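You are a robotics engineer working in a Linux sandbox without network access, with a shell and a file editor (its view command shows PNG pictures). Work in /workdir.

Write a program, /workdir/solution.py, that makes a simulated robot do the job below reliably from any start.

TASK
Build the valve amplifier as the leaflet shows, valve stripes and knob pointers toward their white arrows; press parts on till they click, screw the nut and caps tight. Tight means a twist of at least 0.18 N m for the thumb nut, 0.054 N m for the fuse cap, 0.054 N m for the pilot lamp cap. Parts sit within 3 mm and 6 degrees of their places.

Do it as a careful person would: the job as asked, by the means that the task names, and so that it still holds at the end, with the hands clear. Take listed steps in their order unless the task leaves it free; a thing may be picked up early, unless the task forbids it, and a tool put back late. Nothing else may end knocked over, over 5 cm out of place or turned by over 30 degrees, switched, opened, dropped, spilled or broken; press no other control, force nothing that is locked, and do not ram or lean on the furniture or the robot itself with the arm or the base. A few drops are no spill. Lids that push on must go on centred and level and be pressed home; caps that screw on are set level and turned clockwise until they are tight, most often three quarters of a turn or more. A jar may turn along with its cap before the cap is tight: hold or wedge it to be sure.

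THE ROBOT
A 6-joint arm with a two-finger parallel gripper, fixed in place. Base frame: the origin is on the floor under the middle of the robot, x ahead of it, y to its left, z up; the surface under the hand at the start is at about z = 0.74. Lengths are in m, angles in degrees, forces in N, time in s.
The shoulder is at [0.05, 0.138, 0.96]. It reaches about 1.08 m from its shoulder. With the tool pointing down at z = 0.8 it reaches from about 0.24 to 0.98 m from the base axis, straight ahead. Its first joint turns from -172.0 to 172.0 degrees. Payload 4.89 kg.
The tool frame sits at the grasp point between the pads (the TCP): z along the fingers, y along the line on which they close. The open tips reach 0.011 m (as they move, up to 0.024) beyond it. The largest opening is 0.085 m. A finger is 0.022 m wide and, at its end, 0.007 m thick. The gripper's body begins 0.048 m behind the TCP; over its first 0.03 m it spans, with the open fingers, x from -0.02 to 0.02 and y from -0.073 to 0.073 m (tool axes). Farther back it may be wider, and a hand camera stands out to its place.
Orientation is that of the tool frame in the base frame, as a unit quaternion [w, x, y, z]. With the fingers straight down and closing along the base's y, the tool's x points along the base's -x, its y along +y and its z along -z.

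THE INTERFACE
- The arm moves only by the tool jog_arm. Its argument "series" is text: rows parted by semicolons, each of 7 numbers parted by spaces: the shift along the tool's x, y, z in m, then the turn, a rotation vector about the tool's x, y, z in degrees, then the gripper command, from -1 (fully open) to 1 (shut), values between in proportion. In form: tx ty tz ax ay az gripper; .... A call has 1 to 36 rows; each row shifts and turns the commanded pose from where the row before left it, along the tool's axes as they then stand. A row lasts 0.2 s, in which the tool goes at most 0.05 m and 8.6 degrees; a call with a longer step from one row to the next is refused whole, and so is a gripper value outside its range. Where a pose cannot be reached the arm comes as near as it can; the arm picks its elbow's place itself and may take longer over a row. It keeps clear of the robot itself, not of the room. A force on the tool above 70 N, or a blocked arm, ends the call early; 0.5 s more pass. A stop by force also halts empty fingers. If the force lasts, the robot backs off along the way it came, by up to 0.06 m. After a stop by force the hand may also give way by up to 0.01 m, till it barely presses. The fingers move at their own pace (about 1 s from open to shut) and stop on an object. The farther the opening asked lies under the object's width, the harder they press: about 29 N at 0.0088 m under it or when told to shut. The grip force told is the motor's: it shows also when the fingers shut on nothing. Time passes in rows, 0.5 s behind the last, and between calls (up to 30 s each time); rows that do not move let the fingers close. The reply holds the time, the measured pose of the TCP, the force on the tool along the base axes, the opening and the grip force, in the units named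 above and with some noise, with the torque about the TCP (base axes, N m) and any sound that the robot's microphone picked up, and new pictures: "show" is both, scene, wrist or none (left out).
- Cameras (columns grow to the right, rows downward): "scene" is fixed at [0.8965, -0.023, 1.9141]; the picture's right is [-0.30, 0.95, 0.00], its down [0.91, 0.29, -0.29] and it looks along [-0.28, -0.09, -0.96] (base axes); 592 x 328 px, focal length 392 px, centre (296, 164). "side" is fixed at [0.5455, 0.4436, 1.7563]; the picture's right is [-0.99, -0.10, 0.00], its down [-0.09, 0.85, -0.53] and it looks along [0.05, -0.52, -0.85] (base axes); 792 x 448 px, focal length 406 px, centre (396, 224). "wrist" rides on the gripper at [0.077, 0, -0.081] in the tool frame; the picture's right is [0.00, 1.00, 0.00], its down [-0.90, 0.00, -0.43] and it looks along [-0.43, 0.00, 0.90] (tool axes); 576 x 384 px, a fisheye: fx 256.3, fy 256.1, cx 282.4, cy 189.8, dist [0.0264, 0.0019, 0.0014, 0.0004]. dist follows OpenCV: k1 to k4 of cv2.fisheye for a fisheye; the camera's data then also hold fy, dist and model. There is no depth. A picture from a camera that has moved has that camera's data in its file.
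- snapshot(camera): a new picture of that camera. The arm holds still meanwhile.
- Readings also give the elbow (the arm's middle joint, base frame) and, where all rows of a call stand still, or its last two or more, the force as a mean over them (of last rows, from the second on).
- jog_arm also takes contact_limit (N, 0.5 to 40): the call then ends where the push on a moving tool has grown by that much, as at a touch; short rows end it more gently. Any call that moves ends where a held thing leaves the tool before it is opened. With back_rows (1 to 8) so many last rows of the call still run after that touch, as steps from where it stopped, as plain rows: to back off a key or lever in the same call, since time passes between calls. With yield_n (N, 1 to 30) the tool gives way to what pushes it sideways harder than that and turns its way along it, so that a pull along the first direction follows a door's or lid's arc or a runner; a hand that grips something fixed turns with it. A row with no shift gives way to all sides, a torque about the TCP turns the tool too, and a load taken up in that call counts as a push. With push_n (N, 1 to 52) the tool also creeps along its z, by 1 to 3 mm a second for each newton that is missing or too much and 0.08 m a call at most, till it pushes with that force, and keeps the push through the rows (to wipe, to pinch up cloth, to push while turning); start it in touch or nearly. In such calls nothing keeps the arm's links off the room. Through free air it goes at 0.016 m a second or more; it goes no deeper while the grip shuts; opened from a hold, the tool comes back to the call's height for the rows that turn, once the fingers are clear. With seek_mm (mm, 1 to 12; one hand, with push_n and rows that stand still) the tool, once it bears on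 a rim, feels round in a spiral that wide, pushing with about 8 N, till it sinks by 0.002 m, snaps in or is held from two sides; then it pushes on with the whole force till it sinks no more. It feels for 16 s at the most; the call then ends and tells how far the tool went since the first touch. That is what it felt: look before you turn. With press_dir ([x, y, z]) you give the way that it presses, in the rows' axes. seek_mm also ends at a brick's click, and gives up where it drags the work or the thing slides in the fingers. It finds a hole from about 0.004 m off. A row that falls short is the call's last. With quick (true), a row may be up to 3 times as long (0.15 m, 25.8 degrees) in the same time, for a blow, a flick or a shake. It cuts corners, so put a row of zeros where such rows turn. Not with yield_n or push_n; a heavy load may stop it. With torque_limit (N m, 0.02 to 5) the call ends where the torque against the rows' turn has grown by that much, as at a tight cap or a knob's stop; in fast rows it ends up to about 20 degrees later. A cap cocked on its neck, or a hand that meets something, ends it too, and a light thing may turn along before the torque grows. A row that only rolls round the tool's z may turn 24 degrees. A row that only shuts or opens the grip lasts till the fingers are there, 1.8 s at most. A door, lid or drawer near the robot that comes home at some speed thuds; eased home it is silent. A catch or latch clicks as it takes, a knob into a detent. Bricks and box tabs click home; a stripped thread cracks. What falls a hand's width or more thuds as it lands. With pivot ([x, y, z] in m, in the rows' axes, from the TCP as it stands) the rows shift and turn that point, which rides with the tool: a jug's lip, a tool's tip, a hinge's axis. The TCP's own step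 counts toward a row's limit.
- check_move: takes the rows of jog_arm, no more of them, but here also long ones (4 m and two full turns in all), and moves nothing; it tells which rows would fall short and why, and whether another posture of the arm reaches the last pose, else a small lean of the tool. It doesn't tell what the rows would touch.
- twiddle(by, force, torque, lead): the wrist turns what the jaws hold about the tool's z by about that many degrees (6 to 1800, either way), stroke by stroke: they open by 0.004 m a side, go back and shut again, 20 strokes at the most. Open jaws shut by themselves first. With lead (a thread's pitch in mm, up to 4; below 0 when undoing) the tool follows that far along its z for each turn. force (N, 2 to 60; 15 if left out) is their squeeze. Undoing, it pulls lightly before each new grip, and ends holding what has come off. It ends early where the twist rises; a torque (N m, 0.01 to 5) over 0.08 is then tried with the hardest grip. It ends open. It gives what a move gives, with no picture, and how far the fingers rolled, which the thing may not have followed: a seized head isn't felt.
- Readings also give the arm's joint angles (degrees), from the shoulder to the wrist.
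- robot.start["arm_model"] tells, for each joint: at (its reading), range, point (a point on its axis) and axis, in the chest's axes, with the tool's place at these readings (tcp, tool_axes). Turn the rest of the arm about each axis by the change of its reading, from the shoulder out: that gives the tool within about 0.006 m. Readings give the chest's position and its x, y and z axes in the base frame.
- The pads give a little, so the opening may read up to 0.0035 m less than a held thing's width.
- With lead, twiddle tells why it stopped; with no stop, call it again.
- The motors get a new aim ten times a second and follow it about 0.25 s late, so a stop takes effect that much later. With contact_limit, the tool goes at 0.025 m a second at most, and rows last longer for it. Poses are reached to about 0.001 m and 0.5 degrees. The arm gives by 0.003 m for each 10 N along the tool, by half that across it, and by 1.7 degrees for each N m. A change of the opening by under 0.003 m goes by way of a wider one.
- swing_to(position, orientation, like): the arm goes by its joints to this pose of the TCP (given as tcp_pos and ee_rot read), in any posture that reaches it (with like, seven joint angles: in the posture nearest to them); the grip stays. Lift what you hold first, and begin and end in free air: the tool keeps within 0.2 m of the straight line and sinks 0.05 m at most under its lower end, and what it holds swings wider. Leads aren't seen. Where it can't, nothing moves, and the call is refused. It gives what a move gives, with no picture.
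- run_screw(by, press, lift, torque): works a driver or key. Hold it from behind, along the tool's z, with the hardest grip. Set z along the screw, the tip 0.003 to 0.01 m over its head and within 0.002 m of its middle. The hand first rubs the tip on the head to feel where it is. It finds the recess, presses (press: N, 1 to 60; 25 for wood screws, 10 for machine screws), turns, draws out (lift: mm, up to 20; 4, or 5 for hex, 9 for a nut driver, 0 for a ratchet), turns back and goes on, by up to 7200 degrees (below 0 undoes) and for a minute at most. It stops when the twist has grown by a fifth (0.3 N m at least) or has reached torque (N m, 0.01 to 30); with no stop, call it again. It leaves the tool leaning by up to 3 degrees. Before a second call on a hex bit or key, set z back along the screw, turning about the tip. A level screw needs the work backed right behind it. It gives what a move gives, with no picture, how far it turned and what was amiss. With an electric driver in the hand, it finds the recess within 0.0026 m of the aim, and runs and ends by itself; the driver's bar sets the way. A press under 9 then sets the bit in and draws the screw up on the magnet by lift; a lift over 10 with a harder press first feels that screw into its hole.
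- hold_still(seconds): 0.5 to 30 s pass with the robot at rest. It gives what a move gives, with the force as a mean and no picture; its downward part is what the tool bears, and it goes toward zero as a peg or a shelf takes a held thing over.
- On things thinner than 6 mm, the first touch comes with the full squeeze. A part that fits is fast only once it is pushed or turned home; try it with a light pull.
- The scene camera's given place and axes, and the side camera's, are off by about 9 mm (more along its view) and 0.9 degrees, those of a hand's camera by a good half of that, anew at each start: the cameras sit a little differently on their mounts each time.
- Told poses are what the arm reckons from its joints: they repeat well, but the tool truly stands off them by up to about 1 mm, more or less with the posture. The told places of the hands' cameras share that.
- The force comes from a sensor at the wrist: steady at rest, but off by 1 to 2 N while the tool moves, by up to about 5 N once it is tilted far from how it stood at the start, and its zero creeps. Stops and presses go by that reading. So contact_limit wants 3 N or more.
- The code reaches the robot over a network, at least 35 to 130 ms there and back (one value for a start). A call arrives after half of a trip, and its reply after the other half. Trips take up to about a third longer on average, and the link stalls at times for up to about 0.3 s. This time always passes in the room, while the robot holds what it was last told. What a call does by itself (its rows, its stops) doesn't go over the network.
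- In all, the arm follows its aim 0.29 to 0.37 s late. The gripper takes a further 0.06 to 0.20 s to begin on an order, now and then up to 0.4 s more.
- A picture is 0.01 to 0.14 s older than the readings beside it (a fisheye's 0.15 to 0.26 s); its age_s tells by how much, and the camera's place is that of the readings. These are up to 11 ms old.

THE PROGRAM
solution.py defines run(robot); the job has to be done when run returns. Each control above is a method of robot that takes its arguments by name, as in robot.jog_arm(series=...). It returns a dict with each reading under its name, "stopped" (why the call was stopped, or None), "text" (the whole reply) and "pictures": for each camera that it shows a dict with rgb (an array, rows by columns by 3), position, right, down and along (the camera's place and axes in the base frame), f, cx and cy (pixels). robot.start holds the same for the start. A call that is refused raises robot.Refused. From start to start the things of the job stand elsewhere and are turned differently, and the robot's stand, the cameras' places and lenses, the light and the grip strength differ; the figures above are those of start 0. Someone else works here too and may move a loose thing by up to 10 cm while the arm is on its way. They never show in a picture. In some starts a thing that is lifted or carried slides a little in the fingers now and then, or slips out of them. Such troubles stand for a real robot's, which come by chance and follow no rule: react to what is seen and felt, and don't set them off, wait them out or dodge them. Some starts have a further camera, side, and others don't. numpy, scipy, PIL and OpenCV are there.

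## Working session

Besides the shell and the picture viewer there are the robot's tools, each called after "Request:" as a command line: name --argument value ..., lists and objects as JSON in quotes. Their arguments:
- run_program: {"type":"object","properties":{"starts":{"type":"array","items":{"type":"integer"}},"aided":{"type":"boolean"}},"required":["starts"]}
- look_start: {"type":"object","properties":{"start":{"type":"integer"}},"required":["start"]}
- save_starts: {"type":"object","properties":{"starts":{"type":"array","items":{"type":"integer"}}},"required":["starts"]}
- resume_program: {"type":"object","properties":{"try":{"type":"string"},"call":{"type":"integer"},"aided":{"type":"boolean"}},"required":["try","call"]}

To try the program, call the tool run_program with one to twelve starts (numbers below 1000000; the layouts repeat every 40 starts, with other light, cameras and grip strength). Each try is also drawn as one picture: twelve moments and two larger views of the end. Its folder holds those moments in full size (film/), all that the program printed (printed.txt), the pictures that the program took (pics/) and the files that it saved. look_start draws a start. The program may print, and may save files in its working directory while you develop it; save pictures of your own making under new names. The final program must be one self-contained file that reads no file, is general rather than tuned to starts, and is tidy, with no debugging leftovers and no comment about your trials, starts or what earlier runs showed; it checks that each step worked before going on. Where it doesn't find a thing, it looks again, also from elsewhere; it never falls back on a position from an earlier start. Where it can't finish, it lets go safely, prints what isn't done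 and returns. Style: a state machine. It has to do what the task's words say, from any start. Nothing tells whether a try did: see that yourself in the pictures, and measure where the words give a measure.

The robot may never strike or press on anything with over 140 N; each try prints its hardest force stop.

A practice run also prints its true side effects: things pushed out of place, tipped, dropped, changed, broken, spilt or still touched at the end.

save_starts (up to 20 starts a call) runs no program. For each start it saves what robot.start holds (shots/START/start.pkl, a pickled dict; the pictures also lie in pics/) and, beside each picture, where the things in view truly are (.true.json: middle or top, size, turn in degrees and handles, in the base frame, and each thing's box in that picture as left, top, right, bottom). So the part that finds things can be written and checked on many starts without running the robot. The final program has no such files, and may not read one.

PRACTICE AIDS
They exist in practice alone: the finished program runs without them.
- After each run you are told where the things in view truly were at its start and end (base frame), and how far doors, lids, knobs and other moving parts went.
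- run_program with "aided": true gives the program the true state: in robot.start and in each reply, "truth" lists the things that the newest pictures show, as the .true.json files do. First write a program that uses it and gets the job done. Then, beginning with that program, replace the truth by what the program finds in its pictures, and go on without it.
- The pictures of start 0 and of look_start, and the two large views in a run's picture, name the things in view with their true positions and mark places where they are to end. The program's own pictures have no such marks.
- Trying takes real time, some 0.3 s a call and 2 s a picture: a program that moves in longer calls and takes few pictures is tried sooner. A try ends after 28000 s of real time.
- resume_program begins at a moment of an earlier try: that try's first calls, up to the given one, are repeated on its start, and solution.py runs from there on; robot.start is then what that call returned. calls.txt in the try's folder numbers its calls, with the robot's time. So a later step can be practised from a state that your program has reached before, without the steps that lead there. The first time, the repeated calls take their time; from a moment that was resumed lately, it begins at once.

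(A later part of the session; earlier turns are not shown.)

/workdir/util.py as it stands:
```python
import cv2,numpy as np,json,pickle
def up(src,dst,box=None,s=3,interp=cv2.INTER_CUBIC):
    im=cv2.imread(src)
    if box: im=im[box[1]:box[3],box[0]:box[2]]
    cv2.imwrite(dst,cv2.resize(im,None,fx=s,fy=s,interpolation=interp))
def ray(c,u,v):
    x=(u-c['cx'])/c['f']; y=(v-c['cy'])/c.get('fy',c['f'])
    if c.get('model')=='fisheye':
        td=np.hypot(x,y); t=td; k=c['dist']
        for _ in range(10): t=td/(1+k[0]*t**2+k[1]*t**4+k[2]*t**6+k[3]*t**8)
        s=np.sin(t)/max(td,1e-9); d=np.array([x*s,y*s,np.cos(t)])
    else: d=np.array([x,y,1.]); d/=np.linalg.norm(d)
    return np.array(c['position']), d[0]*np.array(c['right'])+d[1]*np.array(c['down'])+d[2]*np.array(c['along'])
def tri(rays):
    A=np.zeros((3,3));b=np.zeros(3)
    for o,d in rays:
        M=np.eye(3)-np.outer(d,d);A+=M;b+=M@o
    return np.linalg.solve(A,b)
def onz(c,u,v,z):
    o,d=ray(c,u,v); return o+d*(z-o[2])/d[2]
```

```bash
cd /workdir; tail -25 runs/004_start0/printed.txt; ls runs/004_start0 runs/004_start0/pics; cat runs/004_start0/calls.txt | head -8 | cut -c1-200; cat >> util.py <<'E'
def proj(c,P):
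    P=np.asarray(P,float)-np.array(c['position'])
    x=P@np.array(c['right']);y=P@np.array(c['down']);z=P@np.array(c['along'])
    if c.get('model')=='fisheye':
        r=np.hypot(x,y); t=np.arctan2(r,z);k=c['dist']
        td=t*(1+k[0]*t**2+k[1]*t**4+k[2]*t**6+k[3]*t**8); s=td/np.maximum(r,1e-12)
        return np.stack([c['cx']+c['f']*x*s,c['cy']+c['fy']*y*s],-1)
    return np.stack([c['cx']+c['f']*x/z,c['cy']+c['f']*y/z],-1)
def rect(c,o,u,v,w,h,res,interp=cv2.INTER_CUBIC):
    i,j=np.meshgrid(np.arange(int(w/res))*res,np.arange(int(h/res))*res)
    m=proj(c,np.array(o)+i[...,None]*np.array(u)+j[...,None]*np.array(v)).astype(np.float32)
    return cv2.remap(c['rgb'],m[...,0],m[...,1],interp)
def save(n,im): cv2.imwrite(n,im[...,::-1] if im.ndim==3 else im)
E
python3 -c "
from util import *
P=pickle.load(open('runs/004_start0/leaf.pkl','rb'))
A=np.array([0.8396,-0.3596,0.741]);B=np.array([0.9342,0.0476,0.739]);C=np.array([0.9874,-0.392,1.0015])
u=(A-B)/np.linalg.norm(A-B); v=(C-A)/np.linalg.norm(C-A);W=np.linalg.norm(A-B);H=np.linalg.norm(C-A);print(W,H)
save('v/a.png',rect(P[0],B+v*H,u,-v,W,H,0.0003))
k=1;T=[]
for j in (0.75,0.5,0.25):
  row=[]
  for i in (0.15,0.38,0.62,0.85):
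    t=B+u*W*i+v*H*(j-0.04)
    row.append(rect(P[k],t-u*0.065+v*0.06,u,-v,0.13,0.12,0.00016));k+=1
  save(f'v/r{int(j*100)}.png',np.vstack([np.hstack(row[:2]),np.hstack(row[2:])]))
"
```

```text
clear 0.041419465500988184
[ 1.0089 -0.0326  0.9784] [1.0085, -0.0328, 0.9788] [0.255, 0.11, 0.96, -0.03] None [-9.6, 54.8, 0.0, 44.9, 129.5, 91.9, 3.1]
clear 0.041419465500988205
[ 0.9872 -0.1263  0.9788] [0.9877, -0.127, 0.9796] [0.258, 0.11, 0.959, -0.029] None [-16.5, 52.0, 0.0, 50.2, 132.2, 88.2, -2.9]
clear 0.04141946550098838
[ 0.9645 -0.224   0.9793] [0.9654, -0.2249, 0.9797] [0.257, 0.11, 0.96, -0.029] None [-23.6, 51.2, 0.0, 51.5, 132.3, 84.7, -9.1]
clear 0.041419465500988274
[ 0.9427 -0.3177  0.9798] [0.9437, -0.3183, 0.9808] [0.257, 0.11, 0.96, -0.03] None [-30.2, 52.3, 0.0, 49.2, 130.4, 81.5, -14.9]
clear 0.04141946550098828
[ 0.972  -0.0245  0.9132] [0.9733, -0.0261, 0.9139] [0.257, 0.11, 0.96, -0.03] None [-9.6, 51.9, 0.0, 60.4, 142.3, 91.8, 3.1]
clear 0.04141946550098818
[ 0.9502 -0.1182  0.9137] [0.9512, -0.1184, 0.9134] [0.258, 0.11, 0.959, -0.03] None [-16.6, 49.6, 0.0, 64.9, 144.5, 88.3, -3.0]
clear 0.04141946550098826
[ 0.9275 -0.2159  0.9142] [0.9288, -0.2161, 0.9141] [0.257, 0.11, 0.96, -0.029] None [-24.1, 48.9, 0.0, 66.1, 144.5, 84.5, -9.5]
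clear 0.041419465500988274
[ 0.9058 -0.3096  0.9146] [0.9069, -0.3104, 0.9156] [0.257, 0.111, 0.96, -0.029] None [-31.1, 49.7, 0.0, 64.0, 142.5, 81.1, -15.7]
clear 0.04141946550098827
[ 0.935  -0.0164  0.8481] [0.9366, -0.0192, 0.8482] [0.258, 0.11, 0.959, -0.03] None [-9.5, 51.6, 0.0, 71.9, 153.5, 91.8, 3.1]
clear 0.041419465500988226
[ 0.9133 -0.1101  0.8486] [0.9149, -0.1106, 0.8495] [0.257, 0.11, 0.96, -0.03] None [-16.8, 49.5, 0.0, 75.8, 155.4, 88.2, -3.2]
clear 0.04141946550098829
[ 0.8906 -0.2078  0.849 ] [0.8926, -0.208, 0.8497] [0.257, 0.11, 0.96, -0.029] None [-24.7, 48.8, 0.0, 77.0, 155.4, 84.2, -10.0]
clear 0.04141946550098825
[ 0.8688 -0.3015  0.8495] [0.8703, -0.302, 0.8503] [0.257, 0.11, 0.96, -0.029] None [-32.0, 49.5, 0.0, 75.3, 153.5, 80.6, -16.5]
taken
runs/004_start0:
calls.txt
film
film.png
leaf.pkl
pics
printed.txt
solution.py

runs/004_start0/pics:
000_scene.json
000_scene.png
000_side.json
000_side.png
000_wrist.json
000_wrist.png
003_wrist.json
003_wrist.png
006_wrist.json
006_wrist.png
008_wrist.json
008_wrist.png
010_wrist.json
010_wrist.png
012_wrist.json
012_wrist.png
015_wrist.json
015_wrist.png
017_wrist.json
017_wrist.png
019_wrist.json
019_wrist.png
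021_wrist.json
021_wrist.png
024_wrist.json
024_wrist.png
026_wrist.json
026_wrist.png
028_wrist.json
028_wrist.png
030_wrist.json
030_wrist.png
1 2.2 s jog_arm
2 3.6 s jog_arm
3 3.7 s snapshot
4 5.3 s jog_arm
5 5.4 s snapshot
6 6.6 s jog_arm
7 6.7 s snapshot
8 7.9 s jog_arm
0.4180490401854787 0.3012554563821211
```

View /workdir/v/a.png

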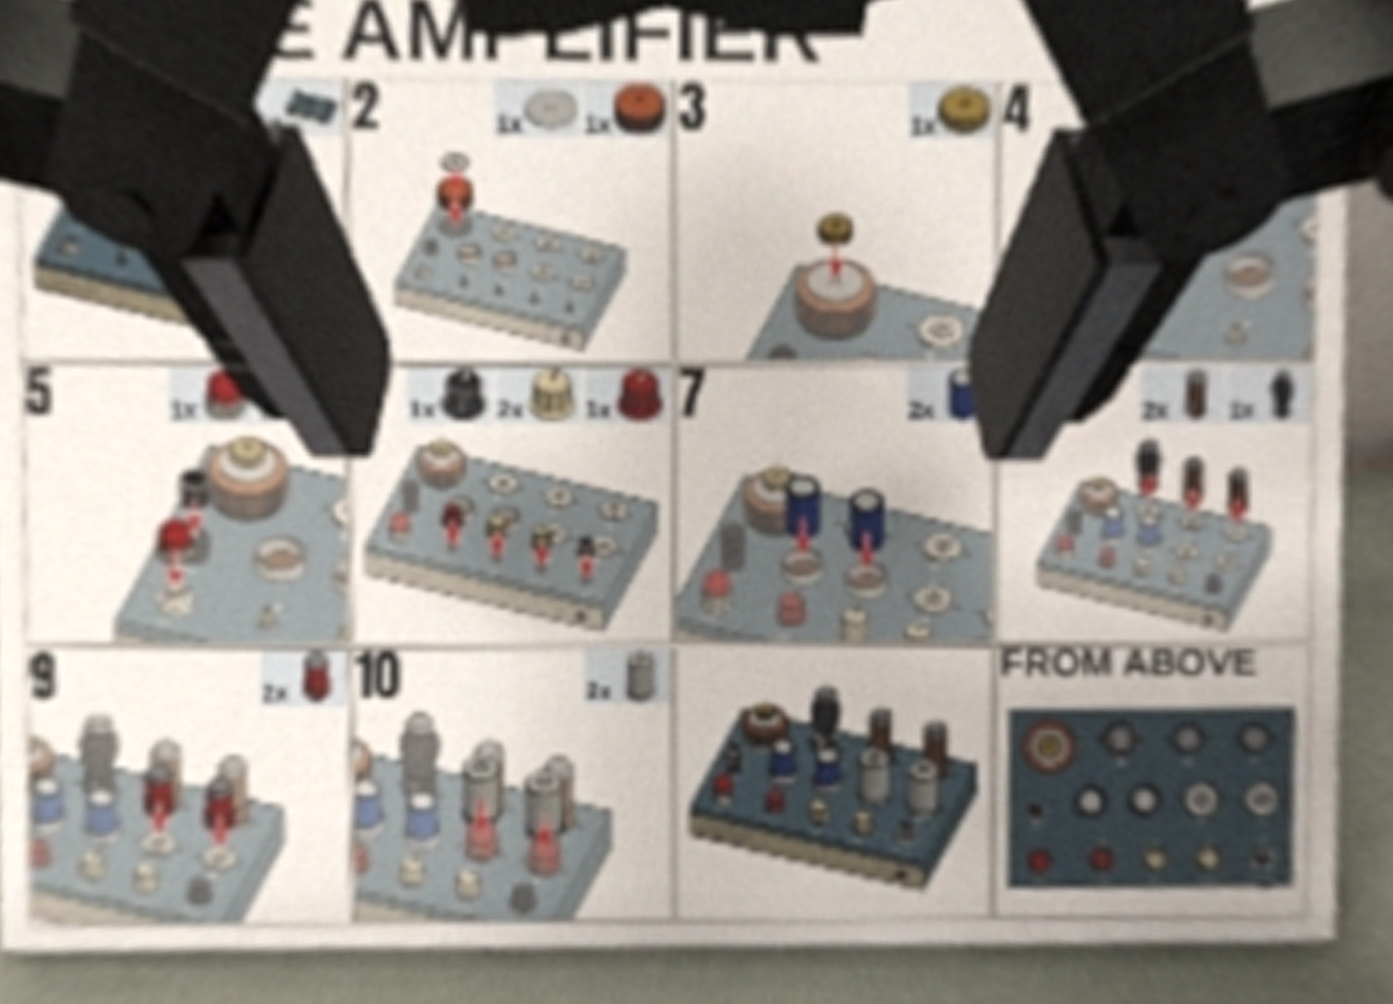

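View /workdir/v/r75.png

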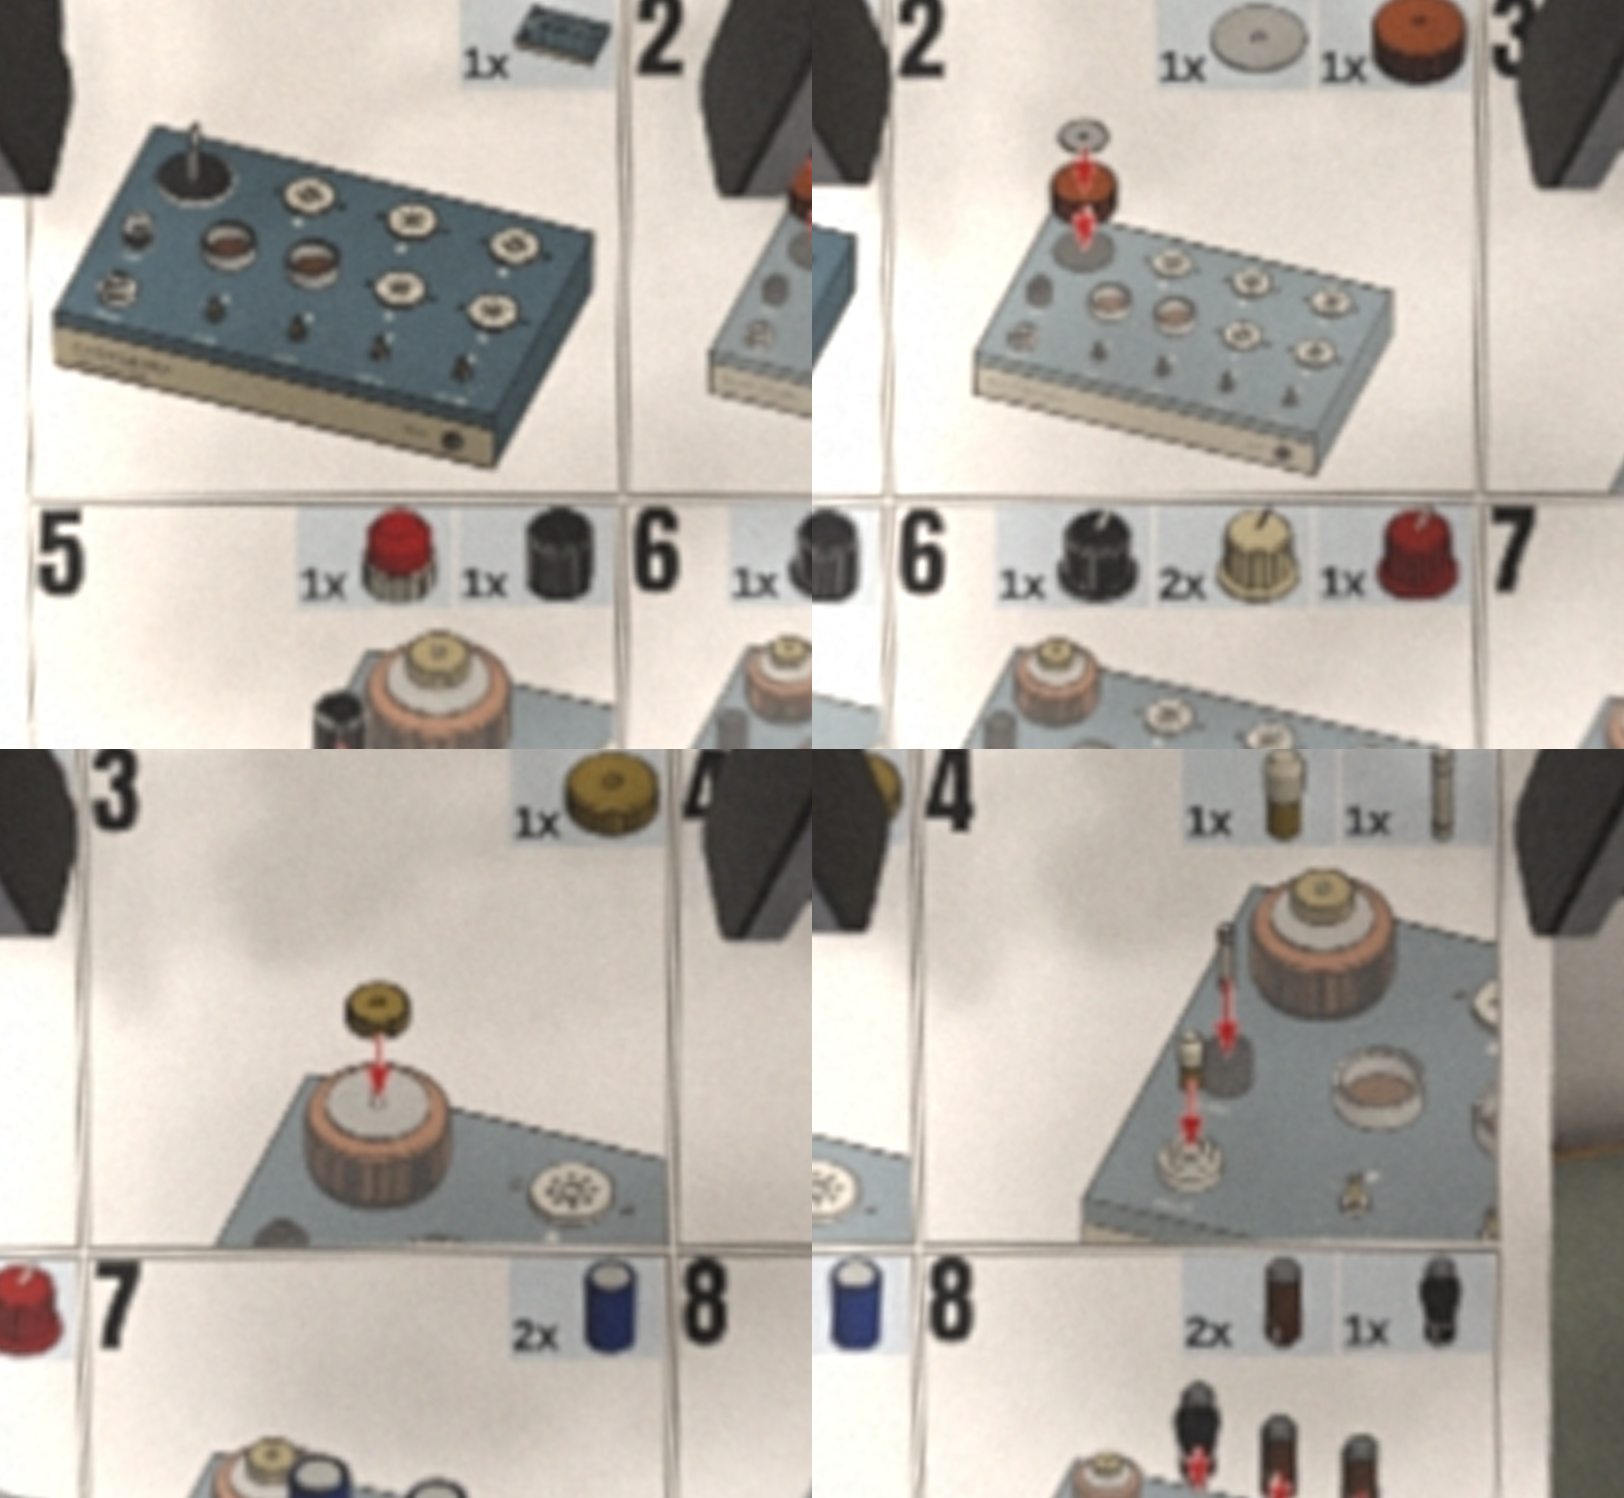

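View /workdir/v/r50.png

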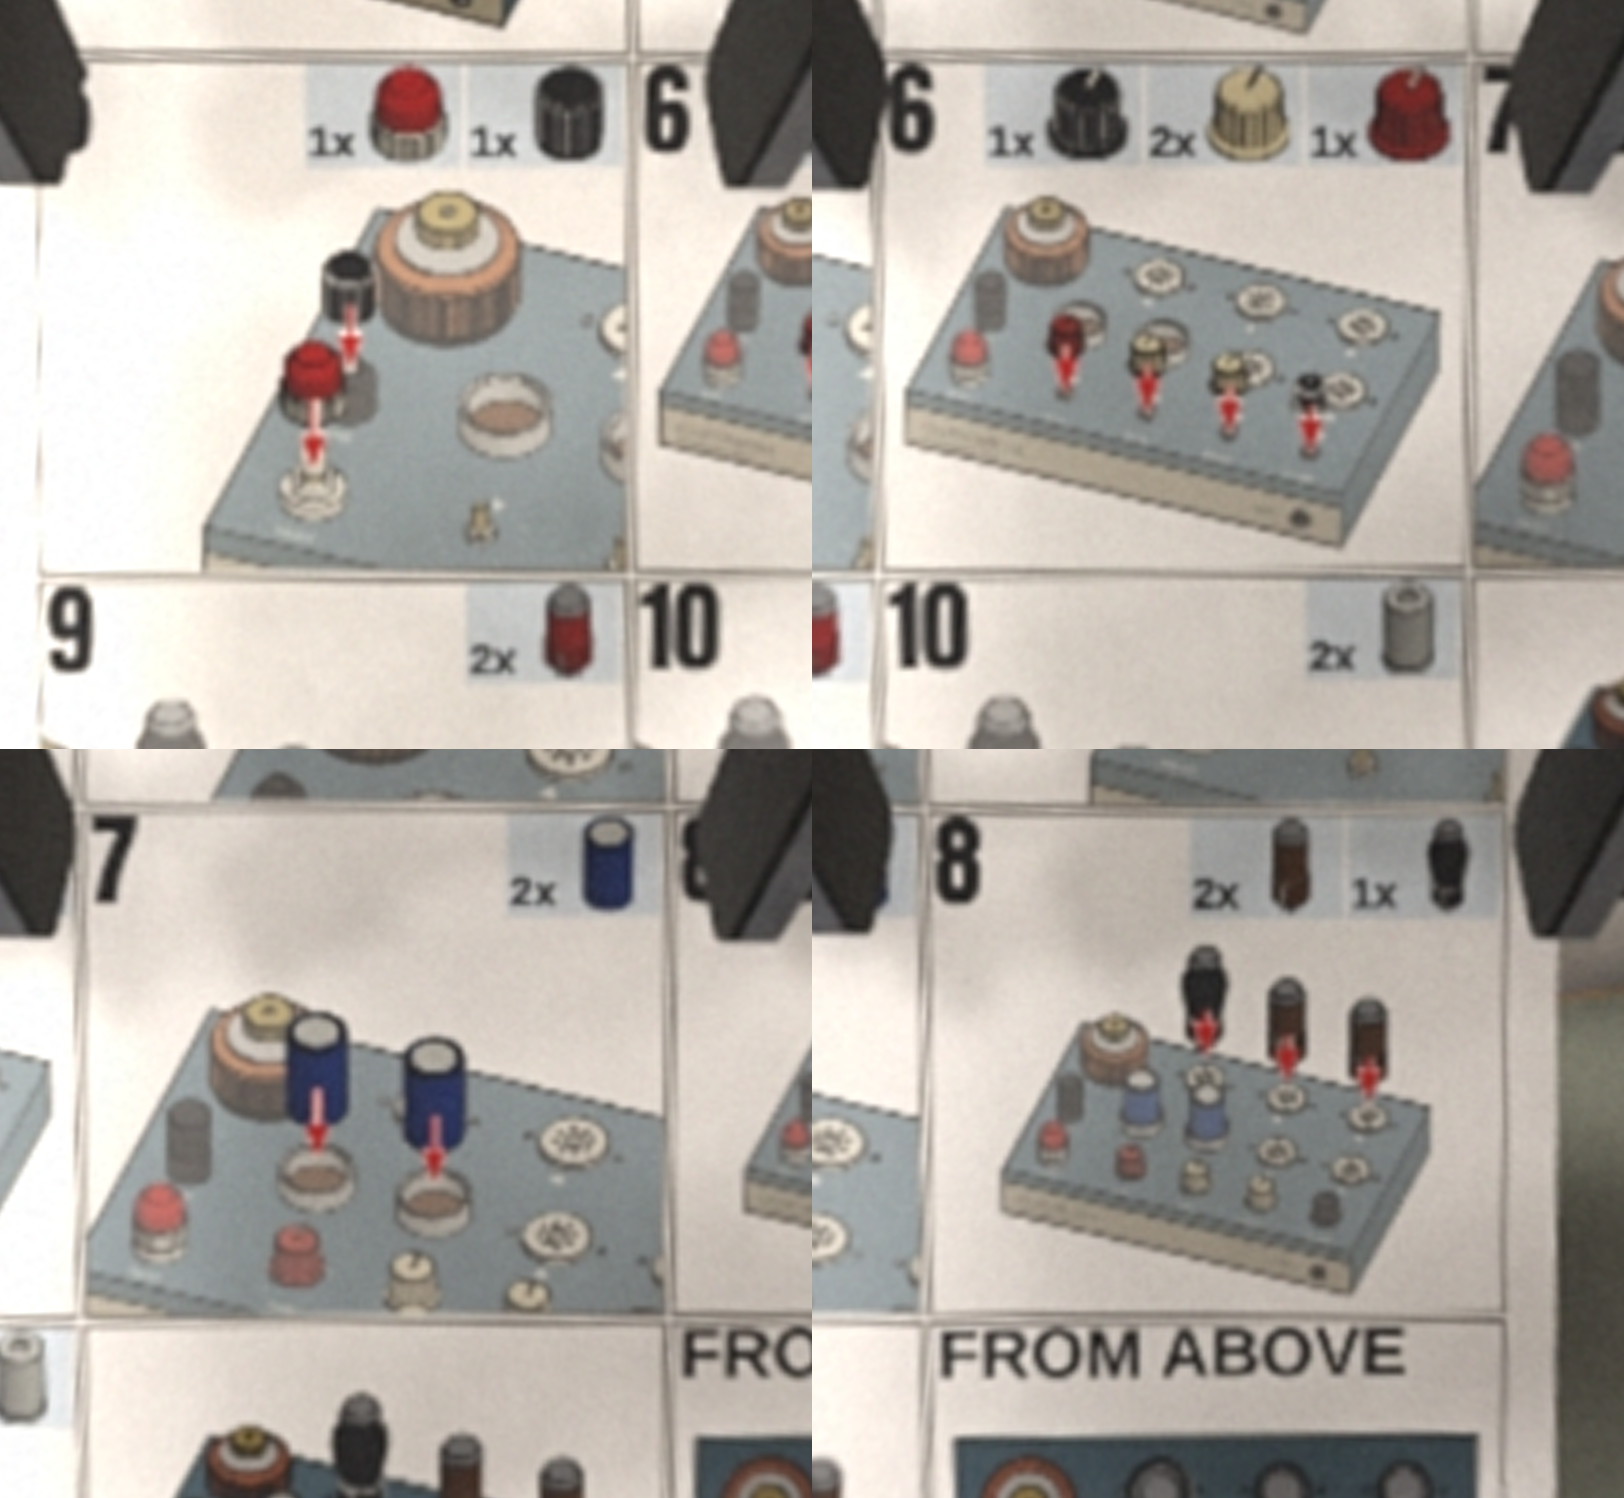

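View /workdir/v/r25.png

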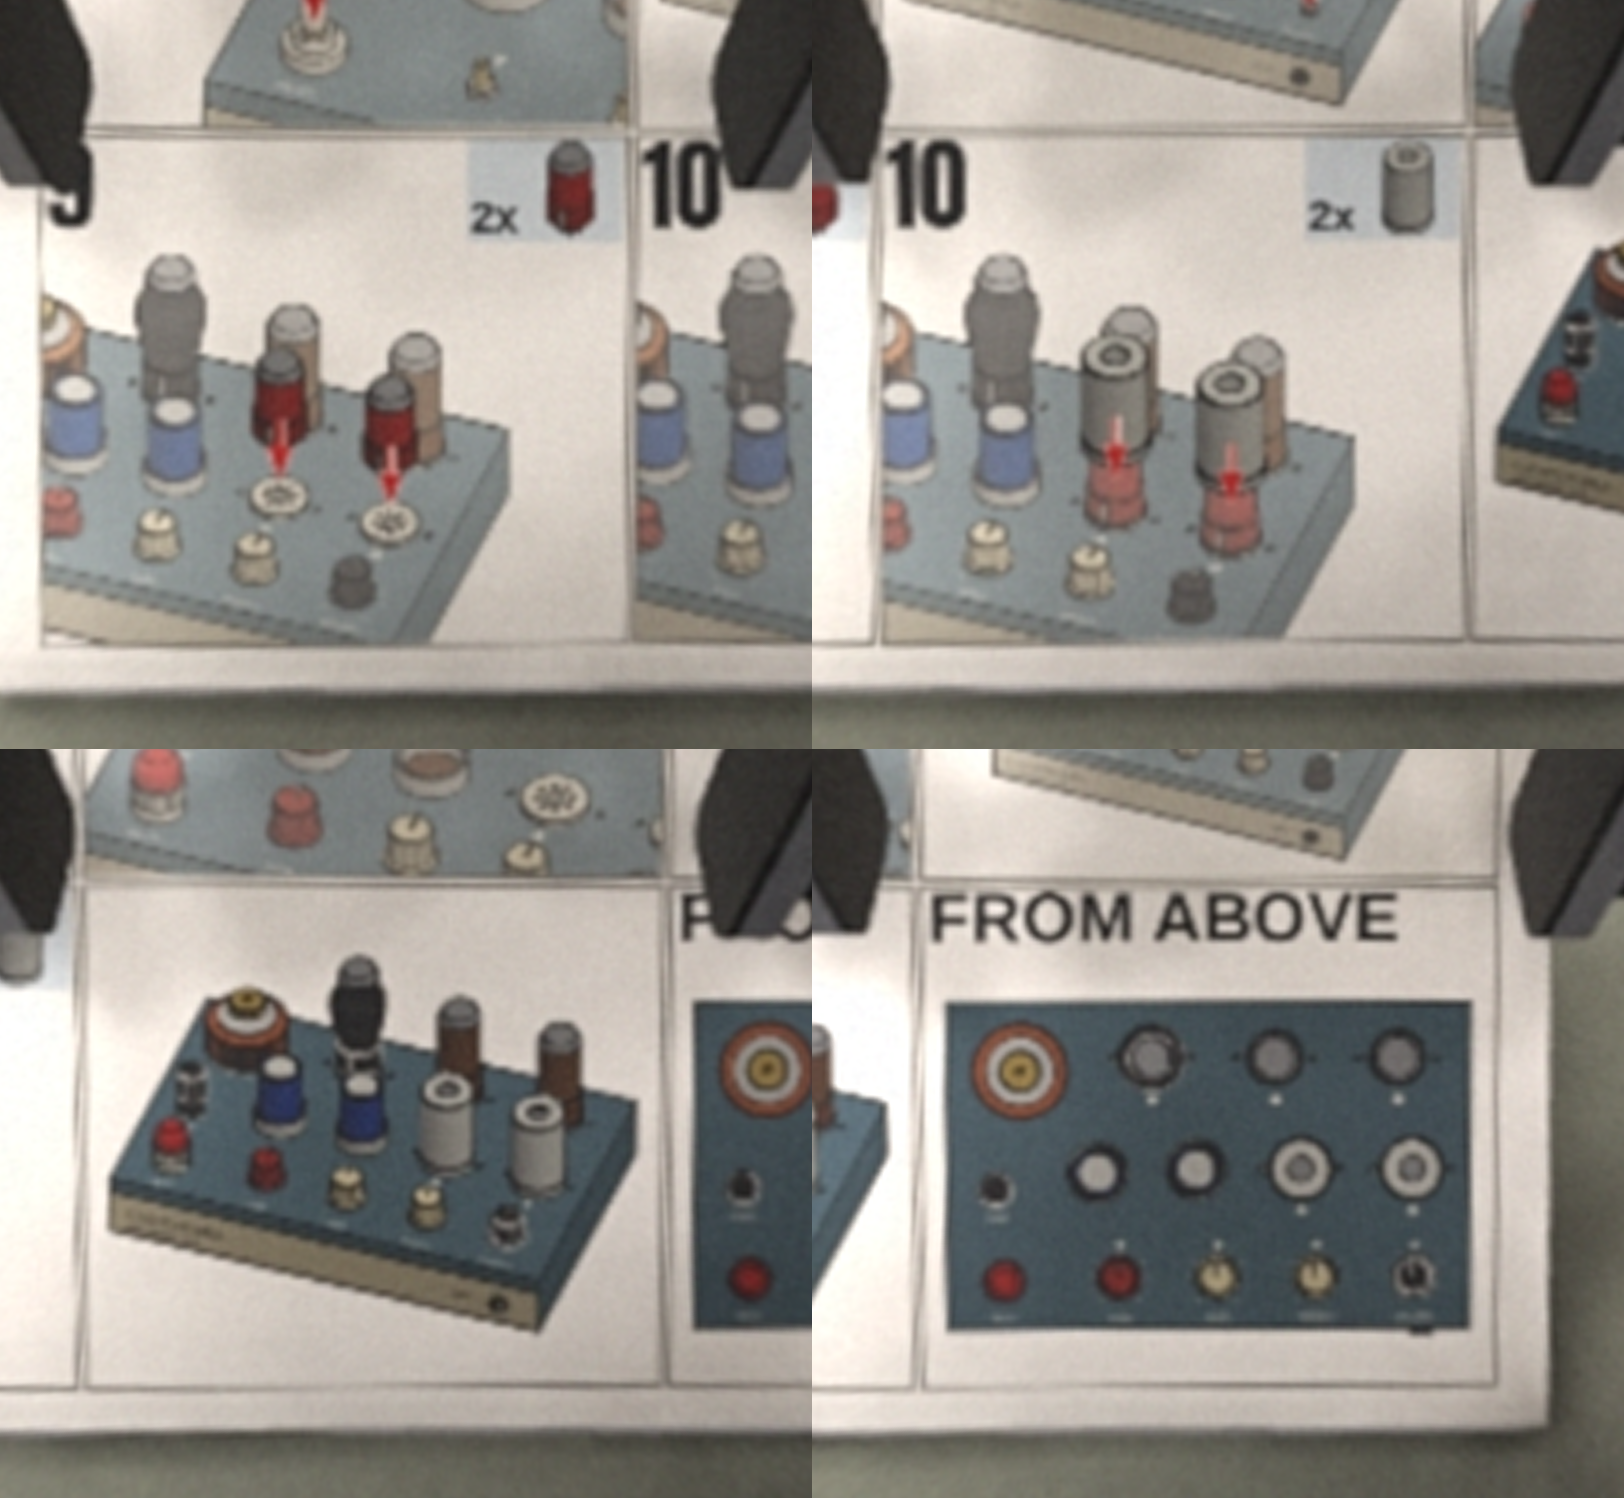

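```bash
cd /workdir; cat > base.py <<'E'
import numpy as np, cv2, pickle, os, time
from scipy.spatial.transform import Rotation as Rot
CAM=np.array([0.077,0,-0.081])
DOWN=Rot.from_quat([0,1,0,0])
def ori(yaw,pitch=0): return Rot.from_euler('z',yaw,degrees=True)*Rot.from_euler('y',pitch,degrees=True)*DOWN
class Arm:
    def __init__(s,robot):
        s.r=robot; s.last=robot.start; s.g=-1; s.log=[]
        s.sync()
    def sync(s):
        s.p=np.array(s.last['tcp_pos']); q=s.last['ee_rot']; s.R=Rot.from_quat([q[1],q[2],q[3],q[0]])
    def rows(s,rows,**k):
        for i in range(0,len(rows),36):
            s.last=s.r.jog_arm(series=';'.join(' '.join('%.6f'%x for x in r) for r in rows[i:i+36]),**k)
        s.sync()
        return s.last
    def go(s,p,R=None,step=0.045,settle=1,**k):
        p=np.array(p,float); R=R or s.R
        rv=(s.R.inv()*R).as_rotvec(degrees=True)
        n=int(max(1,np.ceil(np.linalg.norm(p-s.p)/step),np.ceil(np.linalg.norm(rv)/8)))
        rows=[];Rc=s.R
        for i in range(n):
            d=Rc.inv().apply((p-s.p)/n); rows.append(list(d)+list(rv/n)+[s.g]); Rc=Rc*Rot.from_rotvec(rv/n,degrees=True)
        rows+=[[0]*6+[s.g]]*settle
        s.rows(rows,**k)
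        print('go',np.round(p,4),'err',np.round((s.p-p)*1e3,1),np.round((R.inv()*s.R).as_rotvec(degrees=True),2),s.last['stopped'],s.last['joint angles'])
    def snap(s,tag,cam='wrist'):
        r=s.r.snapshot(camera=cam)
        s.log.append((tag,r)); return r
E
cat base.py > solution.py; cat >> solution.py <<'E'
def run(robot):
    a=Arm(robot); t0=time.time()
    print(robot.start['truth'])
    a.go([0.66,-0.184,1.0],ori(0))
    for i in range(3):
        a.rows([[0]*6+[-1]]); print(a.last['tcp_pos'],a.last['ee_rot'])
    c=np.array([0.706,-0.184,0.79])
    for yaw,pitch,d in [(0,0,0.3),(0,25,0.26),(0,25,0.2),(60,0,0.24),(120,10,0.24),(60,-10,0.25),(-60,20,0.24),(-120,0,0.24),(-175,10,0.24),(-90,-10,0.24),(0,0,0.2)]:
        R=ori(yaw,pitch); al=R.apply([-0.43,0,0.9])
        a.go(c-al*d-R.apply(CAM)-R.apply([0.02,0,0]),R); r=a.snap('chassis')
    print(r['text']); print(r['truth'])
    a.go([0.6,0.0,1.0],ori(0))
    c=np.array([0.56,0.17,0.78])
    for yaw,pitch,d in [(0,0,0.24),(0,25,0.22),(0,-25,0.24),(70,0,0.24),(150,0,0.24),(70,-20,0.25),(0,0,0.26),(-90,0,0.24)]:
        R=ori(yaw,pitch); al=R.apply([-0.43,0,0.9])
        a.go(c-al*d-R.apply(CAM),R); r=a.snap('rack')
    print(r['truth'])
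    a.go([0.6,-0.1,1.0],ori(0))
    for n,c in [('lampcap',(0.53,-0.275)),('nut',(0.655,-0.39)),('fusecap',(0.655,-0.49)),('red',(0.551,-0.537)),('cream',(0.443,-0.564)),('black',(0.631,-0.61)),('cap',(0.758,-0.608)),('trafo',(0.738,-0.429))]:
        c=np.array([c[0],c[1],0.75])
        for yaw,pitch,d in [(0,0,0.19),(0,25,0.19),(0,-25,0.21)]:
            R=ori(yaw,pitch); al=R.apply([-0.43,0,0.9])
            a.go(c-al*d-R.apply(CAM),R); r=a.snap(n)
        print(n,r['truth'])
    pickle.dump(a.log,open('log.pkl','wb')); print(time.time()-t0)
E
```

```text
(no output)
```

Request:
run_program --starts '[0]' --aided true

```text
start 0: the program ran to its end; ended at 105 s after 92 calls; force stops 0; side effects: none; picture: runs/005_start0/film.png
truly, at the start (base frame, m): amplifier chassis middle [0.706, -0.184, 0.793], turned -91.0 degrees; ring transformer middle [0.738, -0.429, 0.755], turned -68.0 degrees; clamping washer middle [0.543, 0.208, 0.773], turned -110.0 degrees; rectifier valve middle [0.565, 0.268, 0.802], turned -90.0 degrees; power valve middle [0.607, 0.184, 0.794], turned -125.0 degrees; power valve middle [0.629, 0.245, 0.794], turned -80.0 degrees; small valve middle [0.563, 0.064, 0.783], turned -135.0 degrees; small valve middle [0.499, 0.087, 0.783], turned -100.0 degrees; valve shield middle [0.541, -0.337, 0.772], turned 13.0 degrees; valve shield middle [0.694, -0.592, 0.772], turned -158.0 degrees; can capacitor middle [0.758, -0.608, 0.765], turned 66.0 degrees; can capacitor middle [0.837, -0.485, 0.765], turned -8.0 degrees; red knob middle [0.551, -0.537, 0.75], turned 139.0 degrees; cream knob middle [0.885, -0.644, 0.75], turned -81.0 degrees; cream knob middle [0.443, -0.564, 0.75], turned 98.0 degrees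; black knob middle [0.631, -0.61, 0.75], turned -25.0 degrees
truly, at the end (base frame, m): amplifier chassis middle [0.706, -0.184, 0.793], turned -91.0 degrees; ring transformer middle [0.738, -0.429, 0.755], turned -68.0 degrees; clamping washer middle [0.543, 0.208, 0.773], turned -110.0 degrees; rectifier valve middle [0.565, 0.268, 0.802], turned -90.0 degrees; power valve middle [0.607, 0.184, 0.794], turned -125.0 degrees; power valve middle [0.629, 0.245, 0.794], turned -80.0 degrees; small valve middle [0.563, 0.064, 0.783], turned -135.0 degrees; small valve middle [0.499, 0.087, 0.783], turned -100.0 degrees; valve shield middle [0.541, -0.337, 0.772], turned 13.0 degrees; valve shield middle [0.694, -0.592, 0.772], turned -158.0 degrees; can capacitor middle [0.758, -0.608, 0.765], turned 66.0 degrees; can capacitor middle [0.837, -0.485, 0.765], turned -8.0 degrees; red knob middle [0.551, -0.537, 0.75], turned 139.0 degrees; cream knob middle [0.885, -0.644, 0.75], turned -81.0 degrees; black knob middle [0.631, -0.61, 0.75], turned -25.0 degrees; thumb nut middle [0.649, -0.399, 0.747], turned -127.0 degrees
 0.22 -1.68  0.05] None [-36.4, 80.1, 0.0, 1.7, 62.8, 103.8, -34.1]
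go [ 0.6803 -0.429   0.8423] err [-0.4 -0.7 -0.5] [0.14 0.18 0.09] None [-51.1, 39.0, 0.0, 92.0, 147.2, 71.0, -48.2]
trafo [{'name': 'amplifier chassis', 'centre': [0.706, -0.184, 0.793], 'size': [0.32, 0.2, 0.106], 'yaw': -91.0, 'tilt': 0, 'foot_top_z': [0.74, 0.846]}, {'name': 'ring transformer', 'centre': [0.738, -0.429, 0.755], 'size': [0.058, 0.058, 0.03], 'yaw': -68.0, 'tilt': 0, 'foot_top_z': [0.74, 0.77]}, {'name': 'clamping washer', 'centre': [0.543, 0.208, 0.773], 'size': [0.042, 0.042, 0.002], 'yaw': -110.0, 'tilt': 0, 'foot_top_z': [0.772, 0.774]}, {'name': 'rectifier valve', 'centre': [0.565, 0.268, 0.802], 'size': [0.041, 0.041, 0.108], 'yaw': -90.0, 'tilt': 0, 'foot_top_z': [0.747, 0.856]}, {'name': 'power valve', 'centre': [0.607, 0.184, 0.794], 'size': [0.032, 0.032, 0.092], 'yaw': -125.0, 'tilt': 0, 'foot_top_z': [0.747, 0.84]}, {'name': 'power valve', 'centre': [0.629, 0.245, 0.794], 'size': [0.032, 0.032, 0.092], 'yaw': -80.0, 'tilt': 0, 'foot_top_z': [0.747, 0.84]}, {'name': 'small valve', 'centre': [0.563, 0.064, 0.783], 'size': [0.032, 0.032, 0.07], 'yaw': -135.0, 'tilt': 0, 'foot_top_z': [0.747, 0.818]}, {'name': 'small valve', 'centre': [0.499, 0.087, 0.783], 'size': [0.032, 0.032, 0.07], 'yaw': -100.0, 'tilt': 0, 'foot_top_z': [0.747, 0.818]}, {'name': 'valve shield', 'centre': [0.541, -0.337, 0.772], 'size': [0.04, 0.04, 0.065], 'yaw': 13.0, 'tilt': 0, 'foot_top_z': [0.74, 0.805]}, {'name': 'valve shield', 'centre': [0.694, -0.592, 0.772], 'size': [0.04, 0.04, 0.065], 'yaw': -158.0, 'tilt': 0, 'foot_top_z': [0.74, 0.805]}, {'name': 'can capacitor', 'centre': [0.758, -0.608, 0.765], 'size': [0.03, 0.03, 0.05], 'yaw': 66.0, 'tilt': 0, 'foot_top_z': [0.74, 0.79]}, {'name': 'can capacitor', 'centre': [0.837, -0.485, 0.765], 'size': [0.03, 0.03, 0.05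], 'yaw': -8.0, 'tilt': 0, 'foot_top_z': [0.74, 0.79]}, {'name': 'red knob', 'centre': [0.551, -0.537, 0.75], 'size': [0.027, 0.027, 0.02], 'yaw': 139.0, 'tilt': 0, 'foot_top_z': [0.74, 0.76]}, {'name': 'cream knob', 'centre': [0.885, -0.644, 0.75], 'size': [0.027, 0.027, 0.02], 'yaw': -81.0, 'tilt': 0, 'foot_top_z': [0.74, 0.76]}, {'name': 'cream knob', 'centre': [0.443, -0.564, 0.75], 'size': [0.027, 0.027, 0.02], 'yaw': 98.0, 'tilt': 0, 'foot_top_z': [0.74, 0.76]}, {'name': 'black knob', 'centre': [0.631, -0.61, 0.75], 'size': [0.027, 0.027, 0.02], 'yaw': -25.0, 'tilt': 0, 'foot_top_z': [0.74, 0.76]}]
79.27758693695068
```

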